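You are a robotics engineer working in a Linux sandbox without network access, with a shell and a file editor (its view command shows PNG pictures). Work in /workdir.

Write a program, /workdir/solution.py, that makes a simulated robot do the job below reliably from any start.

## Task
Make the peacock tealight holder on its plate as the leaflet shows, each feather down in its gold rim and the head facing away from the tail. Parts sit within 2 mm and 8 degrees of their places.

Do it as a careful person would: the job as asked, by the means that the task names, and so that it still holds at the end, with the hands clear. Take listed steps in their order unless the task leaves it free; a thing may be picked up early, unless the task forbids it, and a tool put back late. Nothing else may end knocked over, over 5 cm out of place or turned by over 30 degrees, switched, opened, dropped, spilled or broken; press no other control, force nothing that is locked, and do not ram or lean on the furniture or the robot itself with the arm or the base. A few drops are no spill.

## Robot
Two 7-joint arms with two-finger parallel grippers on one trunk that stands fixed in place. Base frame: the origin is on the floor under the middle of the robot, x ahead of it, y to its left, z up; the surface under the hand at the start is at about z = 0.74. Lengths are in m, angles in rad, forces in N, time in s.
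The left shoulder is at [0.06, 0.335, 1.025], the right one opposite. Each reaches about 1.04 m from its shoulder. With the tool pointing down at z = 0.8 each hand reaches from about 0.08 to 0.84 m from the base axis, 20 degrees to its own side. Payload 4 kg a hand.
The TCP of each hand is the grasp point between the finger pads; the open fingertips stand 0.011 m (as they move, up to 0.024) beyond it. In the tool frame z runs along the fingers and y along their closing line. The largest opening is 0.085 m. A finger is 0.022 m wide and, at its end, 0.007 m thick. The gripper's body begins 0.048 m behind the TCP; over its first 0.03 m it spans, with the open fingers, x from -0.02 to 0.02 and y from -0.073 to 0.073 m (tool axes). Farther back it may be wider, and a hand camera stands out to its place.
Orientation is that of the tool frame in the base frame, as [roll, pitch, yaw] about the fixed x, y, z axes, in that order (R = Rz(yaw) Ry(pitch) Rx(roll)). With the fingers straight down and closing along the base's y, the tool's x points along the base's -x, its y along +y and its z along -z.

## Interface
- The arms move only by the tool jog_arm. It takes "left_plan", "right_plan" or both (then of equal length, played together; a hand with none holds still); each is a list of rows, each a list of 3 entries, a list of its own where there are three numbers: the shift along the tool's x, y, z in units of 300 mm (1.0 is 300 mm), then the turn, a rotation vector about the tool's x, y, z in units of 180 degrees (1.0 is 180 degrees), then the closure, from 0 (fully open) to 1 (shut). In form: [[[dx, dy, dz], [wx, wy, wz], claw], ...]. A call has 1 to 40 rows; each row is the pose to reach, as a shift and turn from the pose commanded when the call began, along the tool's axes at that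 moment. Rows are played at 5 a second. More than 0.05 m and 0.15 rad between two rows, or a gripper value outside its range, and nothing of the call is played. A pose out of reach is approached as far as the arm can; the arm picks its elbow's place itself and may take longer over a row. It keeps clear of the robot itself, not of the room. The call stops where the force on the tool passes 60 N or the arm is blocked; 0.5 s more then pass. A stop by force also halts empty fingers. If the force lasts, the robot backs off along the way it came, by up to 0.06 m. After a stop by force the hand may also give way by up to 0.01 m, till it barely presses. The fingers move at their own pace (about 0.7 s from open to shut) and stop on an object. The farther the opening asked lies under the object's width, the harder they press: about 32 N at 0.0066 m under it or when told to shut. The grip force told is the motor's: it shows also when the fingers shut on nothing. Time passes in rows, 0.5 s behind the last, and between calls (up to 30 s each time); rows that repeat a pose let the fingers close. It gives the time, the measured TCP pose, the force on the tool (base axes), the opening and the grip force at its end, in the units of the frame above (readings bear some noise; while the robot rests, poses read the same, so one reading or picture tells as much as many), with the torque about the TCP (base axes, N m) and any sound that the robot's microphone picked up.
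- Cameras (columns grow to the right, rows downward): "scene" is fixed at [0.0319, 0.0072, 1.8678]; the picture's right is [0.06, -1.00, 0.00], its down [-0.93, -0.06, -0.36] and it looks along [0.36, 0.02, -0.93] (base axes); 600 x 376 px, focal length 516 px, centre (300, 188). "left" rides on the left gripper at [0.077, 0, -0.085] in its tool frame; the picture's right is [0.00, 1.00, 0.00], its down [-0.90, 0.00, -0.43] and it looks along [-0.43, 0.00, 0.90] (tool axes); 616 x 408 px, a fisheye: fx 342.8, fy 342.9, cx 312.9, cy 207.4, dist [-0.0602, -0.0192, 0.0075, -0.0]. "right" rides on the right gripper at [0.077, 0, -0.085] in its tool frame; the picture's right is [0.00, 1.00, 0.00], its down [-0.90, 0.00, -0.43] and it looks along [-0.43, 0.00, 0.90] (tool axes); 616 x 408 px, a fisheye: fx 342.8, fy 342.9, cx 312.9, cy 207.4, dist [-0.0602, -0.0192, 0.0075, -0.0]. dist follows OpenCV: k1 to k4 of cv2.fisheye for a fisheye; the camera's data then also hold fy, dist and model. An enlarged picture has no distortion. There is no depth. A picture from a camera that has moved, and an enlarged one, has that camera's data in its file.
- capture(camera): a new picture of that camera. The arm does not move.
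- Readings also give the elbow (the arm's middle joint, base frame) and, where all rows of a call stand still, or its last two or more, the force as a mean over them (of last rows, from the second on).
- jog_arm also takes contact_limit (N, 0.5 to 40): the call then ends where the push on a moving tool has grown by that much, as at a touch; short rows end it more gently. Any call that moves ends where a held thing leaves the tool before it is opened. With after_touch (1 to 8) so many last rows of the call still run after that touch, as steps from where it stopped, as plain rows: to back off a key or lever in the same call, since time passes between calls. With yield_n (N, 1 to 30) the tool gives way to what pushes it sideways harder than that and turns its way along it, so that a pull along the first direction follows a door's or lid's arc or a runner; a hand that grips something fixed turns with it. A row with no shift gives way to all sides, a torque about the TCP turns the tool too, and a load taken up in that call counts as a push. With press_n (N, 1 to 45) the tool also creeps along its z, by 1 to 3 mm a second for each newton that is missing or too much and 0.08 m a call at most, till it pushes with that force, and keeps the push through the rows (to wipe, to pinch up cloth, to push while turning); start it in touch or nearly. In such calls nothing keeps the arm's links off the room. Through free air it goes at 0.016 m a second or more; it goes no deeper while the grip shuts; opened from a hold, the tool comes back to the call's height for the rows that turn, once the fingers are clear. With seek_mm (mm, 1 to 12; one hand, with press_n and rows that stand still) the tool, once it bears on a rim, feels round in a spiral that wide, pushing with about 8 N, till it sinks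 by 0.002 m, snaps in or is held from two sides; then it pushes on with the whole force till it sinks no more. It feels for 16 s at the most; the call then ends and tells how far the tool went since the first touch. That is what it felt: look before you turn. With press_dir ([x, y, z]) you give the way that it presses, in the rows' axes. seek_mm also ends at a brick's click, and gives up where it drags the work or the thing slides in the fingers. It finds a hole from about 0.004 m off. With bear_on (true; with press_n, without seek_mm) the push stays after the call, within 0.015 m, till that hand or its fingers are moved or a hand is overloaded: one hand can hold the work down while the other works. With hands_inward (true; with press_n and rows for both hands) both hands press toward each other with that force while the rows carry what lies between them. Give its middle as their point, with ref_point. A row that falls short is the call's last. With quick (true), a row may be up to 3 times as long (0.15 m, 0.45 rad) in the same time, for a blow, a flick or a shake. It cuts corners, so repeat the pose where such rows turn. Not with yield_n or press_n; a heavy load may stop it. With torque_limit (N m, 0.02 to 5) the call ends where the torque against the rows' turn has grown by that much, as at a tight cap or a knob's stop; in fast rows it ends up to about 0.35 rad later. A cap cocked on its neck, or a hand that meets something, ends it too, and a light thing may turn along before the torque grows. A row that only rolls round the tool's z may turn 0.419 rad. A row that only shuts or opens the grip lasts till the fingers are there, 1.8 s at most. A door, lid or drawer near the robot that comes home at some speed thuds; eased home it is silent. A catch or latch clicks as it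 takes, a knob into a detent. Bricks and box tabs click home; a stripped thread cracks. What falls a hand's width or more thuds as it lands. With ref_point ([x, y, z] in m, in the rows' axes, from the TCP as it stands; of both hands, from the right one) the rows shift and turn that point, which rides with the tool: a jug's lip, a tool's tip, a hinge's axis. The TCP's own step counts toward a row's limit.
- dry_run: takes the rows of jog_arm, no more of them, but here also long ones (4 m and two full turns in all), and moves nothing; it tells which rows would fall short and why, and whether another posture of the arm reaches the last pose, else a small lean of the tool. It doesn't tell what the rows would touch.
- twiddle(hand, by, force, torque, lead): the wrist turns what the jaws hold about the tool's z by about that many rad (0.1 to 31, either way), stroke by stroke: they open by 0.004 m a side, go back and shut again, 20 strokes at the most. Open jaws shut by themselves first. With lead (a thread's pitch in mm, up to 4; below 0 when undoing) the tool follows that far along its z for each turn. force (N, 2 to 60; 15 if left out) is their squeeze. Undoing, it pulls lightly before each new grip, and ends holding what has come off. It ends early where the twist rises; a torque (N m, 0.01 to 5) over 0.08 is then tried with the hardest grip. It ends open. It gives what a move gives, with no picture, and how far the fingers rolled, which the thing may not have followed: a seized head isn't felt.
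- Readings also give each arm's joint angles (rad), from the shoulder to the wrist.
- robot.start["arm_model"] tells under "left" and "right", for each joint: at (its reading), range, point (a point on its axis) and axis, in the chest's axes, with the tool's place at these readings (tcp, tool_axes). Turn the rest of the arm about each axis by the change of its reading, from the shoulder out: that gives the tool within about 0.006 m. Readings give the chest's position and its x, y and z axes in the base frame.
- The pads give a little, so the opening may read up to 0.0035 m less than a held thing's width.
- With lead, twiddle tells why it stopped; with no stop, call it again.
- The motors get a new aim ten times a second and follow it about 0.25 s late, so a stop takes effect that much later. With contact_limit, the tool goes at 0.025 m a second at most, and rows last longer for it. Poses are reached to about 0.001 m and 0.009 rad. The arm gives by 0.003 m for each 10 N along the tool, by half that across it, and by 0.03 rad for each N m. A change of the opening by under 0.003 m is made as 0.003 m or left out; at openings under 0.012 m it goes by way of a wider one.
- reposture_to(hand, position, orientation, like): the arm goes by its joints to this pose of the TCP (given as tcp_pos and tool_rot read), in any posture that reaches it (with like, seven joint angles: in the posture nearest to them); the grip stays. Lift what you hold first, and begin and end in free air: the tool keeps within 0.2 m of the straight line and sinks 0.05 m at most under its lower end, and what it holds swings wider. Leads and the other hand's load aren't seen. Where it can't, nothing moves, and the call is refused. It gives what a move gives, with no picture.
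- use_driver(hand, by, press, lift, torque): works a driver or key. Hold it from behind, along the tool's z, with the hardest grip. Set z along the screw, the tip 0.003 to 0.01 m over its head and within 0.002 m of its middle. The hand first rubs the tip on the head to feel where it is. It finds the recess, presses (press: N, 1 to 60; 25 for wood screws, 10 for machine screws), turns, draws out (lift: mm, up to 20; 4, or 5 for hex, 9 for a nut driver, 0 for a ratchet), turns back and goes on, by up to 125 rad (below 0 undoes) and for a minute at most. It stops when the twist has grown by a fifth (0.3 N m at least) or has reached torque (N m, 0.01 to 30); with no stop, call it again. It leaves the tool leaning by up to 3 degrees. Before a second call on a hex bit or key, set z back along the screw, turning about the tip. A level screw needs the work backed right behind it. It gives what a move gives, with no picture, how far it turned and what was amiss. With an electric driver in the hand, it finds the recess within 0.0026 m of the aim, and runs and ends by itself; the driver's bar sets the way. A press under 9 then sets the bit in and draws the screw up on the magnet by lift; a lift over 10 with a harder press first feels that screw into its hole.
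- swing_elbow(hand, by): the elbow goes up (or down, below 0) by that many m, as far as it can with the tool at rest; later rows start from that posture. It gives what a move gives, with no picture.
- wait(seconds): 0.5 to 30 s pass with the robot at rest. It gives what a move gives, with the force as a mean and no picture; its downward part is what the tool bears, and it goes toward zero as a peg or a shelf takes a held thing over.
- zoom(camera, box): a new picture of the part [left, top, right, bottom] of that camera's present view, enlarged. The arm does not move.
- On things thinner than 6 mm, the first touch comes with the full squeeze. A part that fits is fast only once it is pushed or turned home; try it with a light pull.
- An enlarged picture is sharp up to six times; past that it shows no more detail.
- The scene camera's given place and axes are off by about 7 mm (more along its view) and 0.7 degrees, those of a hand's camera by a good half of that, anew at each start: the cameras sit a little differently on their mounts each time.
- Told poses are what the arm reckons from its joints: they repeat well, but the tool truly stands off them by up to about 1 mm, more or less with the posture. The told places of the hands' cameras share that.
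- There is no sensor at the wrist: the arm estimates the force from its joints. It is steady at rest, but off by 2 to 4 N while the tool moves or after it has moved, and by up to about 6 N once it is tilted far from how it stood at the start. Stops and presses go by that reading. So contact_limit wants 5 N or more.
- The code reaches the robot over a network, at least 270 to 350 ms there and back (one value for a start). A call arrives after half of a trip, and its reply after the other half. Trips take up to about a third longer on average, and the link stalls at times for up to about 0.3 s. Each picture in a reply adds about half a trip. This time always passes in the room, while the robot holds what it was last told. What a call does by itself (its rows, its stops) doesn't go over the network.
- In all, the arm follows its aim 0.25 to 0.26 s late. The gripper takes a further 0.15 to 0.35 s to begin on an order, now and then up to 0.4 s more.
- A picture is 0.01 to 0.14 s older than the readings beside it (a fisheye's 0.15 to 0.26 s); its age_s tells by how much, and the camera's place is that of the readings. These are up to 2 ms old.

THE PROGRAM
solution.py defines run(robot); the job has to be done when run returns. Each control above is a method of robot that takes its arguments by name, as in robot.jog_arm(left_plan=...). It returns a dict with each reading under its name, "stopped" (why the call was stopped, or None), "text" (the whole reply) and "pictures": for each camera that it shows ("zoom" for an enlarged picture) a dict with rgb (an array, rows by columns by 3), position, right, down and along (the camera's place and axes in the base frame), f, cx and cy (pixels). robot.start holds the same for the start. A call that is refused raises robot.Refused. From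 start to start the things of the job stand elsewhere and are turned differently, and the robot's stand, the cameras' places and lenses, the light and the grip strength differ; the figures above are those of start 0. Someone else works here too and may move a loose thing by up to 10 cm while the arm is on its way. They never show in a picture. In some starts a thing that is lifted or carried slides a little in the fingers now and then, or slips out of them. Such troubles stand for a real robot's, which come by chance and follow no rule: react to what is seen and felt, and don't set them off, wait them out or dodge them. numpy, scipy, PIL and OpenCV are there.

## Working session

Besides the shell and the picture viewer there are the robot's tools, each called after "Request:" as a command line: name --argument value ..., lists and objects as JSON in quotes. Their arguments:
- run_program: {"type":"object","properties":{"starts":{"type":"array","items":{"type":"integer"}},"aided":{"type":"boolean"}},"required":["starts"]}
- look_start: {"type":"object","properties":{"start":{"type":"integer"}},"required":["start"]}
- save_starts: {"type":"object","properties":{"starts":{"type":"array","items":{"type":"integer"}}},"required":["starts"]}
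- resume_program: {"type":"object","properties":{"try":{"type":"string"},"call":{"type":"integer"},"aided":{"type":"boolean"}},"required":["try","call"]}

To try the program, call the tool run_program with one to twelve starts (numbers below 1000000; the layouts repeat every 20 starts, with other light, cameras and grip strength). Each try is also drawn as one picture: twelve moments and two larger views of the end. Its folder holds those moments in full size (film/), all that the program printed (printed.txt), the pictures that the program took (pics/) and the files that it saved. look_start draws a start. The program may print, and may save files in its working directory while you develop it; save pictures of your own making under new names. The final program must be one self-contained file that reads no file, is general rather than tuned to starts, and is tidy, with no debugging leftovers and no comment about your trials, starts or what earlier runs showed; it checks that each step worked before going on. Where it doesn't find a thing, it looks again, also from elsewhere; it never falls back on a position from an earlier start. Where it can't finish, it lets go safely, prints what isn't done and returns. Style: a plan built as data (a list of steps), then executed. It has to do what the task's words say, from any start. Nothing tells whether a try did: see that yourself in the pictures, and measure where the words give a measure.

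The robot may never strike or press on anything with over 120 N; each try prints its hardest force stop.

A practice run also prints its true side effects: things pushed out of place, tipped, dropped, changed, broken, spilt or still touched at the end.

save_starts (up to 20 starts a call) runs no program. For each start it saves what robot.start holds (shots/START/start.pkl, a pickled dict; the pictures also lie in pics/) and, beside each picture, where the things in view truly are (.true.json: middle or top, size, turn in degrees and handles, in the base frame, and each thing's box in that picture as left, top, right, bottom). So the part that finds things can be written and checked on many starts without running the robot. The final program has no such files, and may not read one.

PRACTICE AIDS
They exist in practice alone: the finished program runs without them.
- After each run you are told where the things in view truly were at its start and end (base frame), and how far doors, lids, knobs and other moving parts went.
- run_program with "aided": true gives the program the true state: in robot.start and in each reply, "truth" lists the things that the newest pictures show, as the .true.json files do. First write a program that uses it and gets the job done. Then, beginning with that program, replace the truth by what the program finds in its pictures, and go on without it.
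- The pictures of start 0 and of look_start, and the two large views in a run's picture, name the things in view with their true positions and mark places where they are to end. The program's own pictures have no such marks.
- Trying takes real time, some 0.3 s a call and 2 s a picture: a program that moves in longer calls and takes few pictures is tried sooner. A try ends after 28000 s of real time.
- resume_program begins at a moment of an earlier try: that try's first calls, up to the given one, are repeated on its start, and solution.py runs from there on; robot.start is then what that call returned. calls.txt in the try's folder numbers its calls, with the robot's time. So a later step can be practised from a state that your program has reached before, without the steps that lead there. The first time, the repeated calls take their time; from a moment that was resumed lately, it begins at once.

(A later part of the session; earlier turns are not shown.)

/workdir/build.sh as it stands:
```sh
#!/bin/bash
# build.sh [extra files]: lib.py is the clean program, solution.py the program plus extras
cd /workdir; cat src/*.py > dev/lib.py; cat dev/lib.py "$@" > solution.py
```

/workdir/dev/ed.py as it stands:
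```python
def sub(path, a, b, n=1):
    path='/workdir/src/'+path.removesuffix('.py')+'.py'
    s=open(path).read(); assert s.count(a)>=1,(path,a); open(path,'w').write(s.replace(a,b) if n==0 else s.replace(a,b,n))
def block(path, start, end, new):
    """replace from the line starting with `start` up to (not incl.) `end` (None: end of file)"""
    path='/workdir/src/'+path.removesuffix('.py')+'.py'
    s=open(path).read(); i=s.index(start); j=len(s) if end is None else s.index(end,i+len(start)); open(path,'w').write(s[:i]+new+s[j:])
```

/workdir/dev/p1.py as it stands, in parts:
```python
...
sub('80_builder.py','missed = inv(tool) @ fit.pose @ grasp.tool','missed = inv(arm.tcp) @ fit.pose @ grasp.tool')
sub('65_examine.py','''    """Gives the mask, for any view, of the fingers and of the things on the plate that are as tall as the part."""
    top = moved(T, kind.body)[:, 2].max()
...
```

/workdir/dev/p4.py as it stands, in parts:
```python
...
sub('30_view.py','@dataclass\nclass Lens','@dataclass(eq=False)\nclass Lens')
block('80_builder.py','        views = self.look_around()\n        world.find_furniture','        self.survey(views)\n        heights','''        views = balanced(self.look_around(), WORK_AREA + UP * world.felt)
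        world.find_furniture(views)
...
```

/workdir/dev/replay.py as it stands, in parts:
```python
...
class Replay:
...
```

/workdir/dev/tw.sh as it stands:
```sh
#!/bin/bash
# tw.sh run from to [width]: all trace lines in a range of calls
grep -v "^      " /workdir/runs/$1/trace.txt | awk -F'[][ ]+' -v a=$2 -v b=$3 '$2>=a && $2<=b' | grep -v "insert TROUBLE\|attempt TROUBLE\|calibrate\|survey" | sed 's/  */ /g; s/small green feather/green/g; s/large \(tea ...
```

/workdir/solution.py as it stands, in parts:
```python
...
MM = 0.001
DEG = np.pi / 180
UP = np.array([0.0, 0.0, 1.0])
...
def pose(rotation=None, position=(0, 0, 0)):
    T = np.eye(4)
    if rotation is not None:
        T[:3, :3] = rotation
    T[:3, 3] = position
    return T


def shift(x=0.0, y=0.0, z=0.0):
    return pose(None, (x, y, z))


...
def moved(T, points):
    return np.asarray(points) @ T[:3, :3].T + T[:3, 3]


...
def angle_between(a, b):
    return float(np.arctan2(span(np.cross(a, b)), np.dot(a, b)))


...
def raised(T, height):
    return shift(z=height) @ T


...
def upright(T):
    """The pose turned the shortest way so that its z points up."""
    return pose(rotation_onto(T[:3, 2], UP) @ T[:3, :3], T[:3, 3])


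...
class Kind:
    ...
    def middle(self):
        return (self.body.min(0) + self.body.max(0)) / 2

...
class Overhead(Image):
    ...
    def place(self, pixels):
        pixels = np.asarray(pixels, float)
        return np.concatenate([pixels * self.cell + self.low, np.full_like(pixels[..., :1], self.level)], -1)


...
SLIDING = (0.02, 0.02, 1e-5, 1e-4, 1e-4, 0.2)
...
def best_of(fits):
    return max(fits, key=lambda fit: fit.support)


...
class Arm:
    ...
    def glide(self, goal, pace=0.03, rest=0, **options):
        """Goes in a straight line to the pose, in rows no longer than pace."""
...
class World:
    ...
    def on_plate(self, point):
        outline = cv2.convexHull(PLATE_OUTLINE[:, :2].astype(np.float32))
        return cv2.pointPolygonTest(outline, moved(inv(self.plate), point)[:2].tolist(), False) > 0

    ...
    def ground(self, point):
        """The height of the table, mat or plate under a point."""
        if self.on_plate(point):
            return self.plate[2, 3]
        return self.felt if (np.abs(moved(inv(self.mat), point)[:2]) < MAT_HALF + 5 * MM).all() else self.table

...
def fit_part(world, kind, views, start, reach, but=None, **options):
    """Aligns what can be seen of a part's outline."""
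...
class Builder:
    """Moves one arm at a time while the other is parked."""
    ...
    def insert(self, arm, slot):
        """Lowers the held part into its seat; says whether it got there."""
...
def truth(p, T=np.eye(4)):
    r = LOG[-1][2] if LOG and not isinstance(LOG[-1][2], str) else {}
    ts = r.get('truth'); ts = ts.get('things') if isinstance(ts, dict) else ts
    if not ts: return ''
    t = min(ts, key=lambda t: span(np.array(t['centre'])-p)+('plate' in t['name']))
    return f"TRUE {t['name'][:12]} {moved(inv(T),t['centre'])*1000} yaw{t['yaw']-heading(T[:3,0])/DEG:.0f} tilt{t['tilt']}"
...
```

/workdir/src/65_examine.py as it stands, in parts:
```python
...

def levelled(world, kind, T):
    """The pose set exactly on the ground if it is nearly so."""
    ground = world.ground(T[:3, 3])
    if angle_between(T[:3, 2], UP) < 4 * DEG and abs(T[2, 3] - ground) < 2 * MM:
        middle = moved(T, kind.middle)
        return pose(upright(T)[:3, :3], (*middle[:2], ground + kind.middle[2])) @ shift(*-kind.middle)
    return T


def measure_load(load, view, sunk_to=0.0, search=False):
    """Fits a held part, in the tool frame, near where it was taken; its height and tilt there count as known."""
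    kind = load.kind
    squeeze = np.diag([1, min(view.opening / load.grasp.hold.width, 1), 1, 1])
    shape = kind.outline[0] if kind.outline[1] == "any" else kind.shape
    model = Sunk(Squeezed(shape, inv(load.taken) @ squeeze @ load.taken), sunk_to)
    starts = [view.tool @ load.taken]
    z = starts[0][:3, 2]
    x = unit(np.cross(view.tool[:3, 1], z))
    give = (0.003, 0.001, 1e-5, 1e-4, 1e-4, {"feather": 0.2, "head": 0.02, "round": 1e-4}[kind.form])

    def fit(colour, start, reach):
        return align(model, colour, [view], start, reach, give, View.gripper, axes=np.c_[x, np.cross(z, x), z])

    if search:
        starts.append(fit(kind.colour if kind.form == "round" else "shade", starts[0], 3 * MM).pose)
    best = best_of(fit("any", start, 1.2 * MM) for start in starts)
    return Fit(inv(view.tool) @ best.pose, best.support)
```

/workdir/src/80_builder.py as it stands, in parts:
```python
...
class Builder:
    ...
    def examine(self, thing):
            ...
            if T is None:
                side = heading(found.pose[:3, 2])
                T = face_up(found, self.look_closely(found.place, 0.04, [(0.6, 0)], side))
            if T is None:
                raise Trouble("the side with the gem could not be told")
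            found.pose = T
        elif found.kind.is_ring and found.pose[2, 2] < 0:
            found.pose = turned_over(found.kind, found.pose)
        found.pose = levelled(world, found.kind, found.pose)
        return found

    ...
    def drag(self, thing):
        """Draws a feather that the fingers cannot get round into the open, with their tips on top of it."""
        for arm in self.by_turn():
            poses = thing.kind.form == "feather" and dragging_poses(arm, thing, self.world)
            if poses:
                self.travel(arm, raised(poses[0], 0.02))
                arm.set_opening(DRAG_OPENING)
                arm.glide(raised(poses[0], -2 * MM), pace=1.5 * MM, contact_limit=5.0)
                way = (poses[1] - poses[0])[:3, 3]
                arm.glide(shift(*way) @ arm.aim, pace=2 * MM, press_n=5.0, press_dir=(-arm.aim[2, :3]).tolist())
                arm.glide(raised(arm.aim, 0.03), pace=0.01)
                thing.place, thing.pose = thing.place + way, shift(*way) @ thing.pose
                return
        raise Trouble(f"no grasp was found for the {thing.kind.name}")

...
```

```bash
cd /workdir; cat src/30_view.py src/35_fit.py src/55_route.py
```

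```text
# ---------------------------------------------------------------- pictures

CAMERA = pose(spin([0, -25.48 * DEG, 0]) @ spin([0, 0, np.pi / 2]), (0.0768, 0.0, -0.0845))
WIDE_BOX = (70, 0, 556, 370)
TABLE_GUESS = 0.74

# Per colour: the middle and half-width of its hue in degrees, and the chroma at which it begins.
HUES = {"green": (150, 38, 0.30), "teal": (212, 23, 0.38), "blue": (258, 22, 0.32), "purple": (306, 25, 0.32),
        "red": (3, 28, 0.22), "gold": (91, 21, 0.34), "wood": (58, 20, 0.13)}


def ramp(value, middle, width):
    return np.clip((value - middle) / width + 0.5, 0, 1)


def sample(mask, pixels):
    """The mask at these pixels; outside the picture its nearest border counts."""
    at = np.clip(np.round(pixels).astype(int), 0, np.array(mask.shape[::-1]) - 1)
    return mask[at[..., 1], at[..., 0]]


def disc(radius):
    size = 2 * max(int(round(radius)), 1) + 1
    return cv2.getStructuringElement(cv2.MORPH_ELLIPSE, (size, size))


@dataclass(eq=False)
class Lens:
    """What calibration finds for one hand camera: the errors of its mount and its height, and its colour of the felt."""
    mount: np.ndarray = field(default_factory=lambda: np.eye(4))
    grey: np.ndarray = field(default_factory=lambda: np.array([155.0, 145.0, 121.0]))
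    lift: float = 0.0


class Image:
    """A white-balanced picture with maps, from 0 to 1, of how much each pixel is of a colour."""

    def __init__(self, rgb, cell):
        self.rgb, self.cell = rgb.astype(np.float32), cell
        self.maps = {}

    @cached_property
    def tone(self):
        r, g, b = cv2.split(np.log(cv2.GaussianBlur(self.rgb, (0, 0), 0.8) + 12))
        u, v = (r - g) / 2 ** 0.5, (r + g - 2 * b) / 6 ** 0.5
        return np.degrees(np.arctan2(v, u)), np.hypot(u, v), (r + g + b) / 3 - np.log(140)

    def map(self, colour):
        if colour not in self.maps:
            self.maps[colour] = self.compute(colour).astype(np.float32)
        return self.maps[colour]

    def compute(self, colour):
        hue, chroma, light = self.tone
        if colour == "any":
            return np.log(cv2.GaussianBlur(self.rgb, (0, 0), 1.0) + 20)
        if colour == "shine":
            return cv2.GaussianBlur(self.rgb[..., 1] - 0.5 * self.rgb[..., 2], (0, 0), 0.6) / 60
        if colour == "dark":
            return np.clip(-np.log(cv2.GaussianBlur(self.rgb.max(2), (0, 0), 0.8) / 128 + 0.2), -0.1, 0.7) / 0.6
        if colour == "shade":
            return np.clip(-np.log(cv2.GaussianBlur(self.rgb[..., 0], (0, 0), 0.8) / 128 + 0.12), 0.3, 2) / 2
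        if colour == "felt":
            return ramp(-chroma, -0.13, 0.1) * ramp(light, -0.85, 0.2)
        if colour == "paper":
            return ramp(-chroma, -0.14, 0.12) * ramp(light, 0.0, 0.3)
        if colour == "white":
            scale = self.cell / (8 * MM)
            small = cv2.resize(np.clip(light * 80 + 160, 0, 255).astype(np.uint8), None, fx=scale, fy=scale,
                               interpolation=cv2.INTER_AREA)
            around = cv2.resize(cv2.medianBlur(small, 13).astype(np.float32), light.shape[::-1]) / 80 - 2
            return ramp(light - around, 0.25, 0.25) * ramp(-chroma, -0.22, 0.1) * ramp(light, -0.05, 0.2)
        middle, half, start = HUES[colour]
        off = np.abs((hue - middle + 180) % 360 - 180)
        likeness = ramp(chroma, start, 0.6 * start) * ramp(-off, -half, 8)
        if colour == "gold":
            r, g, b = cv2.split(self.rgb)
            return np.maximum(likeness, ramp(g, 180, 20) * ramp(g - b, 10, 12) * ramp(g - 0.75 * r - 0.25 * b, 0, 8))
        return likeness

    def blobs(self, colour, allowed):
        """The outer contours of the patches of a colour, with small gaps closed."""
        mask = ((self.map(colour) > 0.5) & allowed).astype(np.uint8)
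        mask = cv2.morphologyEx(mask, cv2.MORPH_CLOSE, disc(1.5 * MM / self.cell))
        if self.cell < 0.8 * MM:
            mask = cv2.morphologyEx(mask, cv2.MORPH_OPEN, disc(0.9 * MM / self.cell))
        contours = cv2.findContours(mask, cv2.RETR_EXTERNAL, cv2.CHAIN_APPROX_NONE)[0]
        return [c[:, 0] for c in contours if cv2.contourArea(cv2.convexHull(c)) * self.cell ** 2 > 60 * MM ** 2]


class View(Image):
    """An enlarged (pinhole) picture of a hand camera, with the place it was taken from."""

    def __init__(self, picture, lens, opening, distance):
        self.picture, self.lens, self.opening, self.distance = picture, lens, opening, distance
        self.raw = picture["rgb"]
        super().__init__(self.raw * (128 / lens.grey), distance / picture["f"])
        self.f = picture["f"]
        self.centre = np.array([picture["cx"], picture["cy"]]) - 0.5
        axes = np.array([picture["right"], picture["down"], picture["along"]]).T
        self.told = pose(Rotation.from_matrix(axes).as_matrix(), picture["position"] + UP * lens.lift)
        self.tool = self.told @ inv(CAMERA)

    def compute(self, colour):
        likeness = super().compute(colour)
        if colour == "white" and self.lens.grey.max() > 220:    # nothing can look much brighter than such felt
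            glare = ramp(self.raw.min(2).astype(np.float32), 244, 12)
            return np.maximum(likeness, cv2.morphologyEx(glare, cv2.MORPH_OPEN, disc(2 * MM / self.cell)))
        return likeness

    @property
    def camera(self):
        return self.told @ self.lens.mount

    @property
    def eye(self):
        return self.camera[:3, 3]

    def project(self, points):
        q = moved(inv(self.camera), points)
        return q[..., :2] / np.maximum(q[..., 2:], 0.01) * self.f + self.centre

    def rays(self, pixels):
        flat = (np.asarray(pixels, float) - self.centre) / self.f
        return np.concatenate([flat, np.ones_like(flat[..., :1])], -1) @ self.camera[:3, :3].T

    def on_level(self, pixels, z):
        """Where the rays through these pixels meet the level z."""
        rays = self.rays(pixels)
        return self.eye + rays * (z - self.eye[2]) / np.minimum(rays[..., 2:], -1e-3)

    def contains(self, pixels, border=2):
        size = np.array(self.raw.shape[1::-1])
        return ((pixels >= border) & (pixels <= size - 1 - border)).all(-1)

    def across(self, T, points, tangents, outward):
        """The pixels of edge points and the edges' outward normals in the picture."""
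        pixels = self.project(moved(T, points))
        along = unit(self.project(moved(T, points + 1e-4 * tangents)) - pixels)
        normals = along[:, ::-1] * (1, -1)
        out = self.project(moved(T, points + 1e-4 * unit(outward))) - pixels
        return pixels, normals * np.sign((normals * out).sum(1))[:, None]

    def cover(self, bodies, margin=0):
        """The mask of the pixels that convex bodies cover, grown by a margin in pixels."""
        mask = np.zeros(self.raw.shape[:2], np.uint8)
        for body in bodies:
            hull = cv2.convexHull(np.clip(self.project(body), -3e4, 3e4).astype(np.float32))
            cv2.fillConvexPoly(mask, np.round(hull * 16).astype(np.int32), 1, shift=4)
        return (cv2.dilate(mask, disc(margin)) if margin else mask) > 0

    def gripper(self):
        """The mask of the hand's own fingers."""
        return self.cover([moved(self.tool, body) for body in gripper_bodies(self.opening)], self.f / 70)


def balanced(views, area):
    """The views with each lens's white balance taken from an area that, but for the plate, is mostly felt."""
    for lens in {view.lens for view in views}:
        felt = [view.raw[view.cover([area]) & ~view.gripper() & (view.map("red") < 0.5)] for view in views if view.lens is lens]
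        lens.grey = np.median(np.vstack(felt), 0)
    return [View(view.picture, view.lens, view.opening, view.distance) for view in views]


class Overhead(Image):
    """Views laid flat on one level and seen from above; each spot comes from the nearest camera."""

    def __init__(self, views, blind, low, high, level, cell):
        self.low, self.level = np.array(low, float), level
        x, y = np.meshgrid(*(np.arange(a, b, cell) for a, b in zip(low, high)))
        self.points = np.dstack([x, y, np.full_like(x, level)])
        nearest = np.full(x.shape, np.inf)
        rgb = np.full(self.points.shape, 128, np.float32)
        for view in views:
            pixels = view.project(self.points).astype(np.float32)
            distance = np.linalg.norm(self.points - view.eye, axis=2)
            better = view.contains(pixels) & ~sample(blind(view), pixels) & (distance < nearest)
            smooth = cv2.GaussianBlur(view.raw * (128 / view.lens.grey).astype(np.float32), (0, 0), 0.4 * max(cell / view.cell, 0.5))
            rgb[better] = cv2.remap(smooth, pixels, None, cv2.INTER_LINEAR)[better]
            nearest[better] = distance[better]
        self.seen = np.isfinite(nearest)
        super().__init__(rgb, cell)

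    def place(self, pixels):
        pixels = np.asarray(pixels, float)
        return np.concatenate([pixels * self.cell + self.low, np.full_like(pixels[..., :1], self.level)], -1)


# ---------------------------------------------------------------- fitting shapes to pictures

FREE = (0.05, 0.05, 0.05, 1.0, 1.0, 1.0)
SLIDING = (0.02, 0.02, 1e-5, 1e-4, 1e-4, 0.2)


@dataclass
class Fit:
    pose: np.ndarray
    support: float = 0.0        # the share of the expected outline that was found
    expected: int = 0           # how many of its points should have been in view
    information: np.ndarray = None


def find_edges(view, colour, pixels, normals, reach, exact):
    """How far along each normal, in pixels, the colour ends (or any colour changes most), and how sharply.

    With exact, the edge is then set on the steepest change of the picture itself.
    """
    step = 0.75
    width = int(np.clip(reach / 3, 2, 1.4 * MM / view.cell + 2) / step)
    count = int(reach / step) + width + 4
    offsets = np.arange(-count, count + 1) * step
    lines = (pixels[:, None] + normals[:, None] * offsets[:, None]).astype(np.float32)

    def profile(layer):
        return cv2.remap(layer, lines, None, cv2.INTER_LINEAR, borderMode=cv2.BORDER_REPLICATE)

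    def peak(values, width):
        sums = np.cumsum(values, 1)
        drop = (2 * sums[:, width:-width] - sums[:, :-2 * width] - sums[:, 2 * width:]) / width
        drop = np.linalg.norm(drop, axis=2) if drop.ndim > 2 else drop
        at = offsets[width:-width] + step / 2
        best = (drop * np.exp(-0.6 * (at / reach) ** 2) * (np.abs(at) <= reach))[:, 1:-1].argmax(1) + 1
        before, top, after = (drop[np.arange(len(drop)), best + k] for k in (-1, 0, 1))
        return at[best] + step * np.clip((before - after) / np.minimum(2 * (before - 2 * top + after), -1e-6), -1, 1), top

    found, sharpness = peak(profile(view.map(colour)), width)
    if exact:
        rgb = profile(view.rgb)
        inside, outside = (rgb[:, np.abs(offsets - side * 2.5) < 1.6].mean(1) for side in (-1, 1))
        found = peak((rgb * unit(inside - outside)[:, None]).sum(2), 2)[0]
    return found, sharpness


def stiffness_of(give, axes):
    """The spring that holds a pose, from how far it may give along and about the axes."""
    both = np.kron(np.eye(2), axes)
    return both @ np.diag(1 / np.square(give)) @ both.T


def settle(points, normals, levels, T, start, stiffness, slack):
    """Moves T so that its points come onto their planes (normal . x = level); outliers are ignored."""
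    for _ in range(5):
        gaps = (moved(T, points) * normals).sum(1) - levels
        local = normals @ T[:3, :3]
        jacobian = np.c_[local, np.cross(points, local)]
        weights = 1 / (1 + (gaps / slack) ** 2) ** 1.5 / (2 * slack) ** 2
        information = (jacobian.T * weights) @ jacobian
        pull = (jacobian.T * weights) @ gaps + stiffness @ untwist(inv(start) @ T)
        T = T @ twist(-np.linalg.solve(information + stiffness, pull))
    return T, (moved(T, points) * normals).sum(1) - levels, information


def align(model, colour, views, start, reach, give=FREE, blind=None, exact=True, axes=np.eye(3)):
    """Fits a model's outline to the edges in the views, searching within reach of the pose start.

    give is how far the pose may stray along and about the axes; blind(view) masks what is hidden.
    """
    stiffness = stiffness_of(give, start[:3, :3].T @ axes)
    T, finest = start, max(0.4 * MM, 2 * max(view.cell for view in views))
    masks = [blind(view) if blind else None for view in views]
    reaches = [reach] + list(np.geomspace(reach, finest, max(int(np.log(reach / finest) / 0.45), 0) + 2)) + [finest]
    for stage, reach in enumerate(reaches):
        points, normals, levels, expected = [], [], [], 0
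        for view, mask in zip(views, masks):
            outline = model.outline(view, T)
            pixels, across = view.across(T, *outline)
            shown = view.contains(pixels, 5) & (True if mask is None else ~sample(mask, pixels))
            if not shown.any():
                continue
            pixels, across = pixels[shown], across[shown]
            offsets, sharpness = find_edges(view, colour, pixels, across, reach / view.cell,
                                            exact and stage >= len(reaches) - 2)
            edge, clear = pixels + across * offsets[:, None], sharpness > 0.12
            planes = unit(np.cross(view.rays(edge), view.rays(edge + across[:, ::-1] * (1, -1))))[clear]
            points.append(outline[0][shown][clear])
            normals.append(planes)
            levels.append(planes @ view.eye)
            expected += len(pixels)
        if sum(map(len, points)) < 15:
            return Fit(start, 0.0, expected)
        T, gaps, information = settle(np.vstack(points), np.vstack(normals), np.concatenate(levels),
                                      T, start, stiffness, 0.4 * reach)
    return Fit(T, (np.abs(gaps) < 0.75 * finest).sum() / expected, expected, information)


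def best_of(fits):
    return max(fits, key=lambda fit: fit.support)


def orientations(form):
    """Rotations spread over all that look different for this form of part."""
    count = 600 if form == "round" else 200
    z = 1 - 2 * np.arange(count) / count
    around = np.arange(count) * 2.39996
    ups = np.c_[np.sqrt(1 - z ** 2) * np.cos(around), np.sqrt(1 - z ** 2) * np.sin(around), z]
    tilts = [rotation_onto(UP, up) for up in ups if form == "head" or up[2] > -0.05]
    yaws = [0.0] if form == "round" else np.arange(0, 360, 15) * DEG
    return np.array([tilt @ spin(UP * yaw) for tilt in tilts for yaw in yaws], np.float32)


ORIENTATIONS = {form: orientations(form) for form in ("feather", "round", "head")}


def poses_within(kind, views, contours):
    """The poses, best first, in which the part fills the hulls of its patches in two or more views."""
    normals, levels = [], []
    directions = circle(1.0, n=28)[:, :2]
    for view, contour in zip(views, contours):
        edge = directions * ((contour @ directions.T).max(0)[:, None] + 0.5)
        planes = unit(np.cross(view.rays(edge), view.rays(edge + directions[:, ::-1] * (1, -1))))
        planes *= np.sign(((view.rays(edge + directions) - view.rays(edge)) * planes).sum(1))[:, None]
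        normals.append(planes)
        levels.append(planes @ view.eye)
    normals, levels = np.vstack(normals), np.concatenate(levels)
    points, rotations = kind.shape.points, ORIENTATIONS[kind.form]
    corners = points[ConvexHull(points, qhull_options="QJ").vertices].astype(np.float32)
    turned = normals.astype(np.float32) @ rotations
    room = levels - np.concatenate([(chunk @ corners.T).max(2) for chunk in np.array_split(turned, 24)])
    places = room @ np.linalg.pinv(normals).T
    misfit = np.abs(room - places @ normals.T).mean(1)
    results, damping = [], stiffness_of([0.02] * 3 + [0.2] * 3, np.eye(3))
    for _ in range(6):
        best = misfit.argmin()
        T = pose(Rotation.from_matrix(rotations[best]).as_matrix(), places[best])
        for slack in (3, 2, 1.5, 1, 1, 0.7):
            touching = corners[(normals @ T[:3, :3] @ corners.T).argmax(1)].astype(float)
            T, gaps, _ = settle(touching, normals, levels, T, T, damping, slack * MM)
        results.append((float(np.minimum(np.abs(gaps), 3 * MM).mean()), T))
        misfit[(rotations * rotations[best]).sum((1, 2)) > 1 + 2 * np.cos(35 * DEG)] = np.inf
    return sorted(results, key=lambda result: result[0])


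def poses_covering(kind, views, evidence, near):
    """The poses near a point, best first, in which a round part's silhouette best covers each view's evidence for it."""
    def coarse(view, layer):
        scale = view.cell / (1.2 * MM)
        return cv2.resize(layer.astype(np.float32), None, fx=scale, fy=scale, interpolation=cv2.INTER_AREA)

    steps, results = np.arange(-40, 41, 2) * MM, []
    shifts, layers = lattice(steps, steps, np.arange(-8, 9, 2) * MM), list(map(coarse, views, evidence))
    for rise, rotation in product((-18 * MM, 0, 18 * MM), ORIENTATIONS["round"][::3]):
        middle = near + UP * rise
        T, scores = pose(rotation, middle) @ shift(*-kind.middle), 0
        for view, layer in zip(views, layers):
            inside = coarse(view, view.cover([moved(T, piece) for piece in kind.shape.pieces]))
            band = cv2.dilate(inside, disc(3)) - inside
            pixels = view.project(middle + shifts) * view.cell / (1.2 * MM)
            anchor = np.clip(pixels[len(pixels) // 2], 0, np.array(layer.shape[::-1]) - 1).astype(int)
            template = inside / (inside.sum() + 1) - band / (band.sum() + 1)
            response = cv2.filter2D(layer, -1, template, anchor=anchor.tolist(), borderType=cv2.BORDER_CONSTANT)
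            scores = scores + sample(response, pixels - 0.5)
        results.append((float(scores.max()), shift(*shifts[scores.argmax()]) @ T))
    return [T for _, T in sorted(results, key=lambda result: -result[0])]


def calibrate(lens, plate_views, finger_view, plate):
    """Finds the camera's mount from views of the plate and of the fingers; returns the plate's pose and the misfit."""
    jitter = np.diag(np.square([0.3 * MM] * 3 + [0.001] * 3))
    offsets = sorted(lattice(*[np.arange(-2, 3) * 7 * MM] * 3), key=span)

    def sighting(model, colour, view, start, reach, **options):
        """The model's pose in the camera's frame, and the weight that it deserves."""
        fit = Fit(start)
        for offset in offsets:
            if fit.support < 0.85:
                fit = best_of([fit, align(model, colour, [view], start @ shift(*offset), reach, **options)])
        if fit.support < 0.65:
            raise Trouble("the plate or the fingers were not seen clearly")
        covariance = np.linalg.inv(6 * fit.information + np.eye(6)) + jitter
        return inv(view.camera) @ fit.pose, np.linalg.cholesky(np.linalg.inv(covariance)).T

    def unpack(x):
        return twist(x[:6]), plate @ shift(*x[6:9]) @ turn("z", x[9])

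    def residuals(x):
        mount, place = unpack(x)
        return np.concatenate([weight @ untwist(inv(place) @ told @ mount @ seen) for told, seen, weight in plates]
                              + [weight @ untwist(CAMERA @ mount @ seen) for seen, weight in pads] + [x[:6] / 0.008])

    for reach, finger_views in ((7 * MM, []), (3.5 * MM, [finger_view]), (2 * MM, [finger_view])):
        plates = [(view.told, *sighting(PLATE_EDGES, "shine", view, plate, reach, blind=View.gripper, exact=False))
                  for view in plate_views]
        pads = [sighting(pad_edges(view.opening), "dark", view, view.tool, reach, give=[0.01] * 6) for view in finger_views]
        solution = least_squares(residuals, np.zeros(10), x_scale=1e-3)
        lens.mount, plate = unpack(solution.x)
    return plate, float(np.abs(solution.fun).max())


# ---------------------------------------------------------------- ways through the air

NEAR, WIDE, FAR = 1 * MM, 7 * MM, 18 * MM       # margins for the fingers, the rest of the hand, and travel
HEADROOM = 15 * MM


def legs(chain, start, goal, depth=0):
    """Splits a move by the joints till it keeps near the straight line; gives its stops and the poses passed."""
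    count = int(np.abs(goal - start).max() / 0.04) + 5
    passed = np.array([chain.forward(joints)[0] for joints in np.linspace(start, goal, count)])
    ends = passed[[0, -1], :3, 3]
    strays = np.linalg.norm(passed[:, :3, 3] - np.linspace(*ends, count), axis=1).max() > 0.14
    if not strays and passed[:, 2, 3].min() > ends[:, 2].min() - 0.015:
        return [goal], passed
    middle = chain.converge((start + goal) / 2, pose(passed[count // 2, :3, :3], ends.mean(0)))
    if depth > 2 or middle is None or not chain.allows(middle, -0.03):
        return None
    halves = [legs(chain, start, middle, depth + 1), legs(chain, middle, goal, depth + 1)]
    return None if None in halves else (halves[0][0] + halves[1][0], np.concatenate([halves[0][1], halves[1][1]]))


def swept(poses, points):
    return np.einsum("nij,pj->npi", poses[:, :3, :3], points) + poses[:, None, :3, 3]


def exits(arm, T, joints, relief):
    """Poses in free air that lie a straight glide from T, each with its distance and posture."""
    points, found = arm.extent(), []
    home = unit((arm.chain.shoulder - T[:3, 3]) * (1, 1, 0))
    least = min(relief.gap(moved(T, points), WIDE), 5 * MM) - 1 * MM
    room = min(arm.chain.room(joints), 0) - 0.025
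    ways = np.roll(unit(np.array([UP, UP + home, UP + (1, 0, 0), UP - home, 0.3 * UP + home])), -arm.snags, 0)
    for distance in (0.0, 0.02, 0.045, 0.08, 0.13, 0.2, 0.29):
        for way in ways:
            glide = np.array([pose(None, way * part) @ T for part in np.linspace(0, distance, int(distance / 0.01) + 1)])
            if relief.gap(moved(glide[-1], points), FAR) < HEADROOM or relief.gap(swept(glide, points), WIDE).min() < least:
                continue
            posture = arm.chain.converge(joints, glide[-1]) if distance else joints
            if not distance or posture is not None and arm.chain.allows(posture, room) and np.abs(posture - joints).max() < 1.3:
                found.append((distance, glide[-1], posture))
                break
    return found


def route(arm, goal, relief):
    """The lowest clear way to a pose: a list of poses, each with its posture, or with None for a glide."""
    posture = arm.chain.solve(goal)
    if posture is None:
        raise Trouble(f"a pose is out of the {arm.side} arm's reach")
    pairs = product(exits(arm, arm.aim, arm.joints, relief), exits(arm, goal, posture, relief))
    for (rise, start, first), (fall, end, last) in sorted(pairs, key=lambda pair: pair[0][0] + pair[1][0]):
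        way = legs(arm.chain, first, last)
        if way and relief.gap(swept(way[1], arm.extent()), FAR).min() > HEADROOM - 5 * MM:
            hops = [(arm.chain.forward(joints)[0], joints) for joints in way[0][:-1]] + [(end, last)]
            return [(start, None)] * (rise > 0) + hops + [(goal, None)] * (fall > 0)
    raise Trouble(f"no clear way was found for the {arm.side} arm")


def swings(step):
    """Turns about the vertical, the smallest first."""
    return np.array(sorted(range(step - 180, 181, step), key=abs)) * DEG


def handiest(arm, options):
    """Of lists of poses, the first in reach without a long turn of the wrist, else the first in reach, else None."""
    fallback = None
    for poses in options:
        if all(map(arm.chain.reaches, poses)):
            if abs(arm.chain.solve(poses[0])[6] - arm.joints[6]) < 2.2:
                return poses
            fallback = fallback or poses
    return fallback


def viewpoint(point, side, tilt, slant, distance):
    """The tool's pose from which its camera sees the point, slanting off the tool's axis toward its x and y."""
    rotation = (tool_down((0, 0, 0), side) @ turn("y", tilt))[:3, :3]
    return pose(rotation, point + rotation @ (distance * unit(np.r_[slant, -1.0]) - CAMERA[:3, 3]))


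def viewpoints(arm, point, slants, distance, relief, side=None, tilts=(0.0, 0.3, -0.3, 0.6, -0.6)):
    """One clear pose for each slant, with the camera as near as may be to a side (or to where it is); else None."""
    points, wanted = arm.extent(), heading(arm.aim[:3, 0]) if side is None else side
    for tilt in tilts:
        options = ([viewpoint(point, wanted + swing, tilt, slant, distance) for slant in slants] for swing in swings(30))
        options = (poses for poses in options if all(relief.gap(moved(T, points), FAR) > HEADROOM for T in poses))
        poses = handiest(arm, options) if side is None else next(filter(None, (handiest(arm, [o]) for o in options)), None)
        if poses:
            return poses
    return None
```

```bash
cd /workdir/dev; ./tw.sh 039_start176 90 175 220; sed -n 100,121p ../runs/039_start176/calls.txt | cut -c1-200
```

```text
[ 91 238] ml s1.00 d[ 0. -0.] yaw-0.2 mid [-6.1 -0.1 23. ] TRUE large blue f [-6.3 0.9 23. ] yaw-0 tilt0 
[ 91 238] tp True s1.00/106 d[-0.1 0.6 -0. -0. 0. -0. ] 
[ 93 241] ml s1.00 d[ 0. -0.] yaw-0.1 mid [-6.1 -0.1 23. ] TRUE large blue f [-6. 1.3 23.2] yaw-0 tilt0 
[ 93 241] tp True s1.00/62 d[-0.3 -0.4 -0. 0. 0. -0. ] 
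[ 93 241] line_up True off [-0.4 -0.2 6.3 0.4 0. 0.2] aim-tcp [ 0.2 0.1 -0.1] 
[ 94 243] insert True off [0.1 0.3 0.6 0.3 0. 0.1] force [-2.2 -1.7 1.7] 
[ 101 253] tp True s1.00/566 d[ 0.2 0.3 -0.4 -0. -0. -0. ] 
[ 101 253] inspect blue in outer rim 4: True [ 0.3 0.5 0. 0.5 -0.9 0.3] 1.00 0.81 0.84 0.85 0.89 0.89 TRUE large blue f [5.5 1.5 6. ] yaw-180 tilt0 
[ 101 253] attempt ==== blue in outer rim 4 True (3.3s)
[ 107 265] ex left blue [ 790.3 63.1 743.4 -0.7 8.5 -124.4] s0.67 n1 mid [786.7 57.7 748.4] TRUE large blue f [787. 58. 746.] yaw56 tilt0 
[ 114 285] drag blue [ 767.2 72.7 743.4 -0.7 8.5 -124.4] s0.67 n1 
[ 114 285] attempt ==== blue in outer rim 6 False 
[ 120 291] ex left blue [ 787.2 67.3 744.2 -1.1 19. -123.1] s0.71 n1 mid [783.3 61.1 747.9] TRUE large blue f [784. 61. 746.] yaw57 tilt0 
[ 120 291] drag TROUBLE no grasp was found for the blue
[ 125 298] ex left blue [ 787.2 65. 740.2 8.6 -13.7 -124.7] s0.66 n1 mid [784.1 62.1 747.3] TRUE large blue f [784. 61. 746.] yaw57 tilt0 
[ 125 298] drag TROUBLE no grasp was found for the blue
[ 130 305] ex left blue [ 787.2 65.2 739. 6.3 -7.3 -124.6] s0.62 n1 mid [783.9 61.6 745.5] TRUE large blue f [784. 61. 746.] yaw57 tilt0 
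[ 130 305] drag TROUBLE no grasp was found for the blue
[ 135 310] ex left blue [ 787.3 65.6 739. 5.5 -6.6 -124.4] s0.65 n1 mid [784. 61.8 745.5] TRUE large blue f [784. 61. 746.] yaw57 tilt0 
[ 135 310] drag TROUBLE no grasp was found for the blue
[ 140 315] ex left blue [ 787.2 66.1 738.7 4.5 -1.8 -123.7] s0.73 n1 mid [783.7 61.7 744.8] TRUE large blue f [784. 61. 746.] yaw57 tilt0 
[ 147 333] drag blue [ 764.1 75.6 738.7 4.5 -1.8 -123.7] s0.73 n1 
[ 147 333] attempt ==== blue in outer rim 6 False 
[ 153 340] ex left blue [ 768.1 76.6 744.8 -4.2 18.5 -122.6] s0.71 n1 mid [764.6 70.2 748.6] TRUE large blue f [765. 70. 746.] yaw57 tilt0 
[ 159 358] drag blue [ 745. 86.1 744.8 -4.2 18.5 -122.6] s0.71 n1 
[ 159 358] attempt ==== blue in outer rim 6 False (3.1s)
[ 165 366] ex left blue [ 768.7 75.5 740.5 2.2 3.6 -122.7] s0.77 n1 mid [765.2 70.5 746. ] TRUE large blue f [766. 71. 746.] yaw57 tilt0 
[ 172 386] drag blue [ 745.6 85.1 740.5 2.2 3.6 -122.7] s0.77 n1 
[ 172 386] attempt ==== blue in outer rim 6 False (3.1s)
100 253.4 s reposture_to
101 253.8 s zoom
102 257.3 s reposture_to
103 262.4 s reposture_to
104 262.7 s zoom
105 265.3 s reposture_to
106 265.6 s zoom
107 267.3 s zoom
108 270.5 s jog_arm
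109 272.3 s reposture_to
110 273.6 s jog_arm
111 275.9 s jog_arm
112 279.8 s jog_arm
113 283.3 s jog_arm
114 284.7 s jog_arm
115 286.9 s reposture_to
116 289.1 s jog_arm
117 289.4 s zoom
118 291.4 s reposture_to
119 291.8 s zoom
120 293.7 s zoom
121 295.6 s reposture_to
```

```bash
cd /workdir/dev; cat > lv.py <<'E'
"""lv.py RUN...: every examined feather: free fit against a level fit in each view"""
import sys, importlib.util; sys.path.insert(0,'/workdir/dev')
from replay import *
np.set_printoptions(precision=1,suppress=True,linewidth=200)
run,last=sys.argv[1],int(sys.argv[2])
spec = importlib.util.spec_from_file_location('old', f'/workdir/runs/{run}/solution.py'); M = importlib.util.module_from_spec(spec); sys.modules['old']=M; spec.loader.exec_module(M); M.REPLAY = True
R=Replay(run,last)
lc=M.Builder.look_closely; V=[]
def look(b,*a,**k):
    v=lc(b,*a,**k); V.append(v); return v
M.Builder.look_closely=look
ex=M.Builder.examine
def examine(b,t):
    V.clear(); f=ex(b,t)
    if f and f.kind.form=='feather' and f.pose[2,2]>0.8:
        w,k=b.world,f.kind; mid=M.moved(f.pose,k.middle)
        T=M.pose(M.upright(f.pose)[:3,:3],(*mid[:2],w.ground(mid)+k.middle[2]))@M.shift(*-k.middle)
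        fits=[M.fit_part(w,k,[v],T,3e-3,give=M.SLIDING) for v in V[0]]
        both=M.fit_part(w,k,V[0],T,3e-3,give=M.SLIDING)
        print(len(M.LOG),k.name[:12],'tilt %.0f'%np.degrees(M.angle_between(f.pose[:3,2],M.UP)),'s%.2f'%f.support,'both %.2f'%both.support,[('%.2f'%x.support,M.moved(x.pose,k.middle)*1000) for x in fits],M.truth(mid))
    return f
M.Builder.examine=examine
try: M.run(R)
except End as e: print(e)
E
PYTHONPATH=$PYTHONPATH:. python lv.py 039_start176 240 2>&1 | cut -c1-220
```

```text
49 large blue f tilt 0 s1.00 both 0.91 [('1.00', array([417.8, -89.2, 756.9])), ('1.00', array([417.6, -89.6, 756.9]))] TRUE large blue f [417. -89. 757.] yaw7 tilt0
54 small green  tilt 0 s1.00 both 1.00 [('1.00', array([414.7, -49.1, 756.9])), ('1.00', array([414.8, -49.1, 756.9]))] TRUE small green  [415. -48. 757.] yaw-169 tilt0
80 large blue f tilt 0 s1.00 both 1.00 [('1.00', array([536.6, 125.5, 756.9])), ('1.00', array([536.4, 125.5, 756.9]))] TRUE large blue f [536. 127. 757.] yaw-153 tilt0
107 large blue f tilt 9 s0.67 both 0.58 [('1.00', array([787.1,  58.5, 745.9])), ('0.87', array([786.3,  59.3, 745.9]))] TRUE large blue f [787.  58. 746.] yaw56 tilt0
120 large blue f tilt 19 s0.71 both 0.48 [('1.00', array([784.1,  61.2, 745.9])), ('0.83', array([783.5,  62. , 745.9]))] TRUE large blue f [784.  61. 746.] yaw57 tilt0
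large blue feather in outer rim 6: no grasp was found for the large blue feather
125 large blue f tilt 16 s0.66 both 0.52 [('1.00', array([784.2,  61.6, 745.9])), ('0.83', array([783.2,  61.9, 745.9]))] TRUE large blue f [784.  61. 746.] yaw57 tilt0
large blue feather in outer rim 6: no grasp was found for the large blue feather
130 large blue f tilt 10 s0.62 both 0.53 [('1.00', array([784. ,  61. , 745.9])), ('0.84', array([783.4,  61.9, 745.9]))] TRUE large blue f [784.  61. 746.] yaw57 tilt0
large blue feather in outer rim 6: no grasp was found for the large blue feather
135 large blue f tilt 9 s0.65 both 0.55 [('1.00', array([784. ,  61.2, 745.9])), ('0.86', array([783.5,  62.1, 745.9]))] TRUE large blue f [784.  61. 746.] yaw57 tilt0
large blue feather in outer rim 6: no grasp was found for the large blue feather
140 large blue f tilt 5 s0.73 both 0.68 [('0.99', array([783.8,  61.2, 745.9])), ('0.86', array([783.6,  62.3, 745.9]))] TRUE large blue f [784.  61. 746.] yaw57 tilt0
153 large blue f tilt 19 s0.71 both 0.56 [('1.00', array([765.3,  70.6, 745.9])), ('0.86', array([764.6,  71.1, 745.9]))] TRUE large blue f [765.  70. 746.] yaw57 tilt0
165 large blue f tilt 4 s0.77 both 0.56 [('1.00', array([765.4,  70.6, 745.9])), ('0.82', array([765.1,  71.3, 745.9]))] TRUE large blue f [766.  71. 746.] yaw57 tilt0
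178 large blue f tilt 6 s0.70 both 0.59 [('1.00', array([748. ,  81.2, 745.9])), ('0.86', array([747.7,  82.1, 745.9]))] TRUE large blue f [748.  81. 746.] yaw59 tilt0
190 large blue f tilt 0 s0.60 both 0.52 [('0.97', array([734.5,  98.7, 745.9])), ('0.84', array([733.7,  99.4, 745.9]))] TRUE large blue f [735.  99. 746.] yaw59 tilt0
205 large blue f tilt 23 s0.54 both 0.51 [('0.98', array([733.4, 116.6, 745.9])), ('0.86', array([732.5, 117.2, 745.9]))] TRUE large blue f [734. 116. 746.] yaw59 tilt0
large blue feather in outer rim 6: no grasp was found for the large blue feather
210 large blue f tilt 10 s0.74 both 0.61 [('0.98', array([733.4, 116.5, 745.9])), ('0.86', array([732.6, 117.1, 745.9]))] TRUE large blue f [734. 116. 746.] yaw59 tilt0
221 large blue f tilt 0 s0.71 both 0.51 [('0.97', array([732. , 128.3, 745.9])), ('0.87', array([731.1, 128.9, 745.9]))] TRUE large blue f [732. 128. 746.] yaw60 tilt0
232 large blue f tilt 0 s0.74 both 0.57 [('0.97', array([731.2, 144.8, 745.9])), ('0.82', array([730.8, 145.5, 745.9]))] TRUE large blue f [732. 144. 746.] yaw60 tilt0
calls 240 sim 520 cpu 47 real 45
end
```

```bash
cd /workdir/dev; cat > e.py <<'E'
from ed import *
block('65_examine.py','def levelled(','def measure_load(','''def levelled(world, thing, views):
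    """The thing's pose, set exactly on the ground if it is nearly so, or if each view by itself fits that clearly better."""
    kind, T = thing.kind, thing.pose
    tilt, ground = angle_between(T[:3, 2], UP), world.ground(T[:3, 3])
    level = pose(upright(T)[:3, :3], (*thing.place[:2], ground + kind.middle[2])) @ shift(*-kind.middle)
    if tilt < 4 * DEG and abs(T[2, 3] - ground) < 2 * MM:
        return level
    if kind.form == "feather" and tilt < 30 * DEG and not world.on_plate(thing.place):
        fits = [fit_part(world, kind, [view], level, 3 * MM, give=SLIDING) for view in views]
        if np.mean([fit.support for fit in fits]) > thing.support + 0.12:
            return best_of(fits).pose
    return T


''')
sub('80_builder.py','levelled(world, found.kind, found.pose)','levelled(world, found, views)')
sub('80_builder.py','arm.glide(raised(poses[0], -2 * MM), pace=1.5 * MM, contact_limit=5.0)','arm.glide(raised(poses[0], -5 * MM), pace=1.5 * MM, contact_limit=5.0)')
E
cat ed.py; PYTHONPATH=$PYTHONPATH:. python e.py; cd ..; ./build.sh dev/trace.py; grep -n -A16 "^def levelled" solution.py
```

```text
def sub(path, a, b, n=1):
    path='/workdir/src/'+path.removesuffix('.py')+'.py'
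    s=open(path).read(); assert s.count(a)>=1,(path,a); open(path,'w').write(s.replace(a,b) if n==0 else s.replace(a,b,n))
def block(path, start, end, new):
    """replace from the line starting with `start` up to (not incl.) `end` (None: end of file)"""
    path='/workdir/src/'+path.removesuffix('.py')+'.py'
    s=open(path).read(); i=s.index(start); j=len(s) if end is None else s.index(end,i+len(start)); open(path,'w').write(s[:i]+new+s[j:])
1639:def levelled(world, thing, views):
1640-    """The thing's pose, set exactly on the ground if it is nearly so, or if each view by itself fits that clearly better."""
1641-    kind, T = thing.kind, thing.pose
1642-    tilt, ground = angle_between(T[:3, 2], UP), world.ground(T[:3, 3])
1643-    level = pose(upright(T)[:3, :3], (*thing.place[:2], ground + kind.middle[2])) @ shift(*-kind.middle)
1644-    if tilt < 4 * DEG and abs(T[2, 3] - ground) < 2 * MM:
1645-        return level
1646-    if kind.form == "feather" and tilt < 30 * DEG and not world.on_plate(thing.place):
1647-        fits = [fit_part(world, kind, [view], level, 3 * MM, give=SLIDING) for view in views]
1648-        if np.mean([fit.support for fit in fits]) > thing.support + 0.12:
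1649-            return best_of(fits).pose
1650-    return T
1651-
1652-
1653-def measure_load(load, view, sunk_to=0.0, search=False):
1654-    """Fits a held part, in the tool frame, near where it was taken; its height and tilt there count as known."""
1655-    kind = load.kind
```

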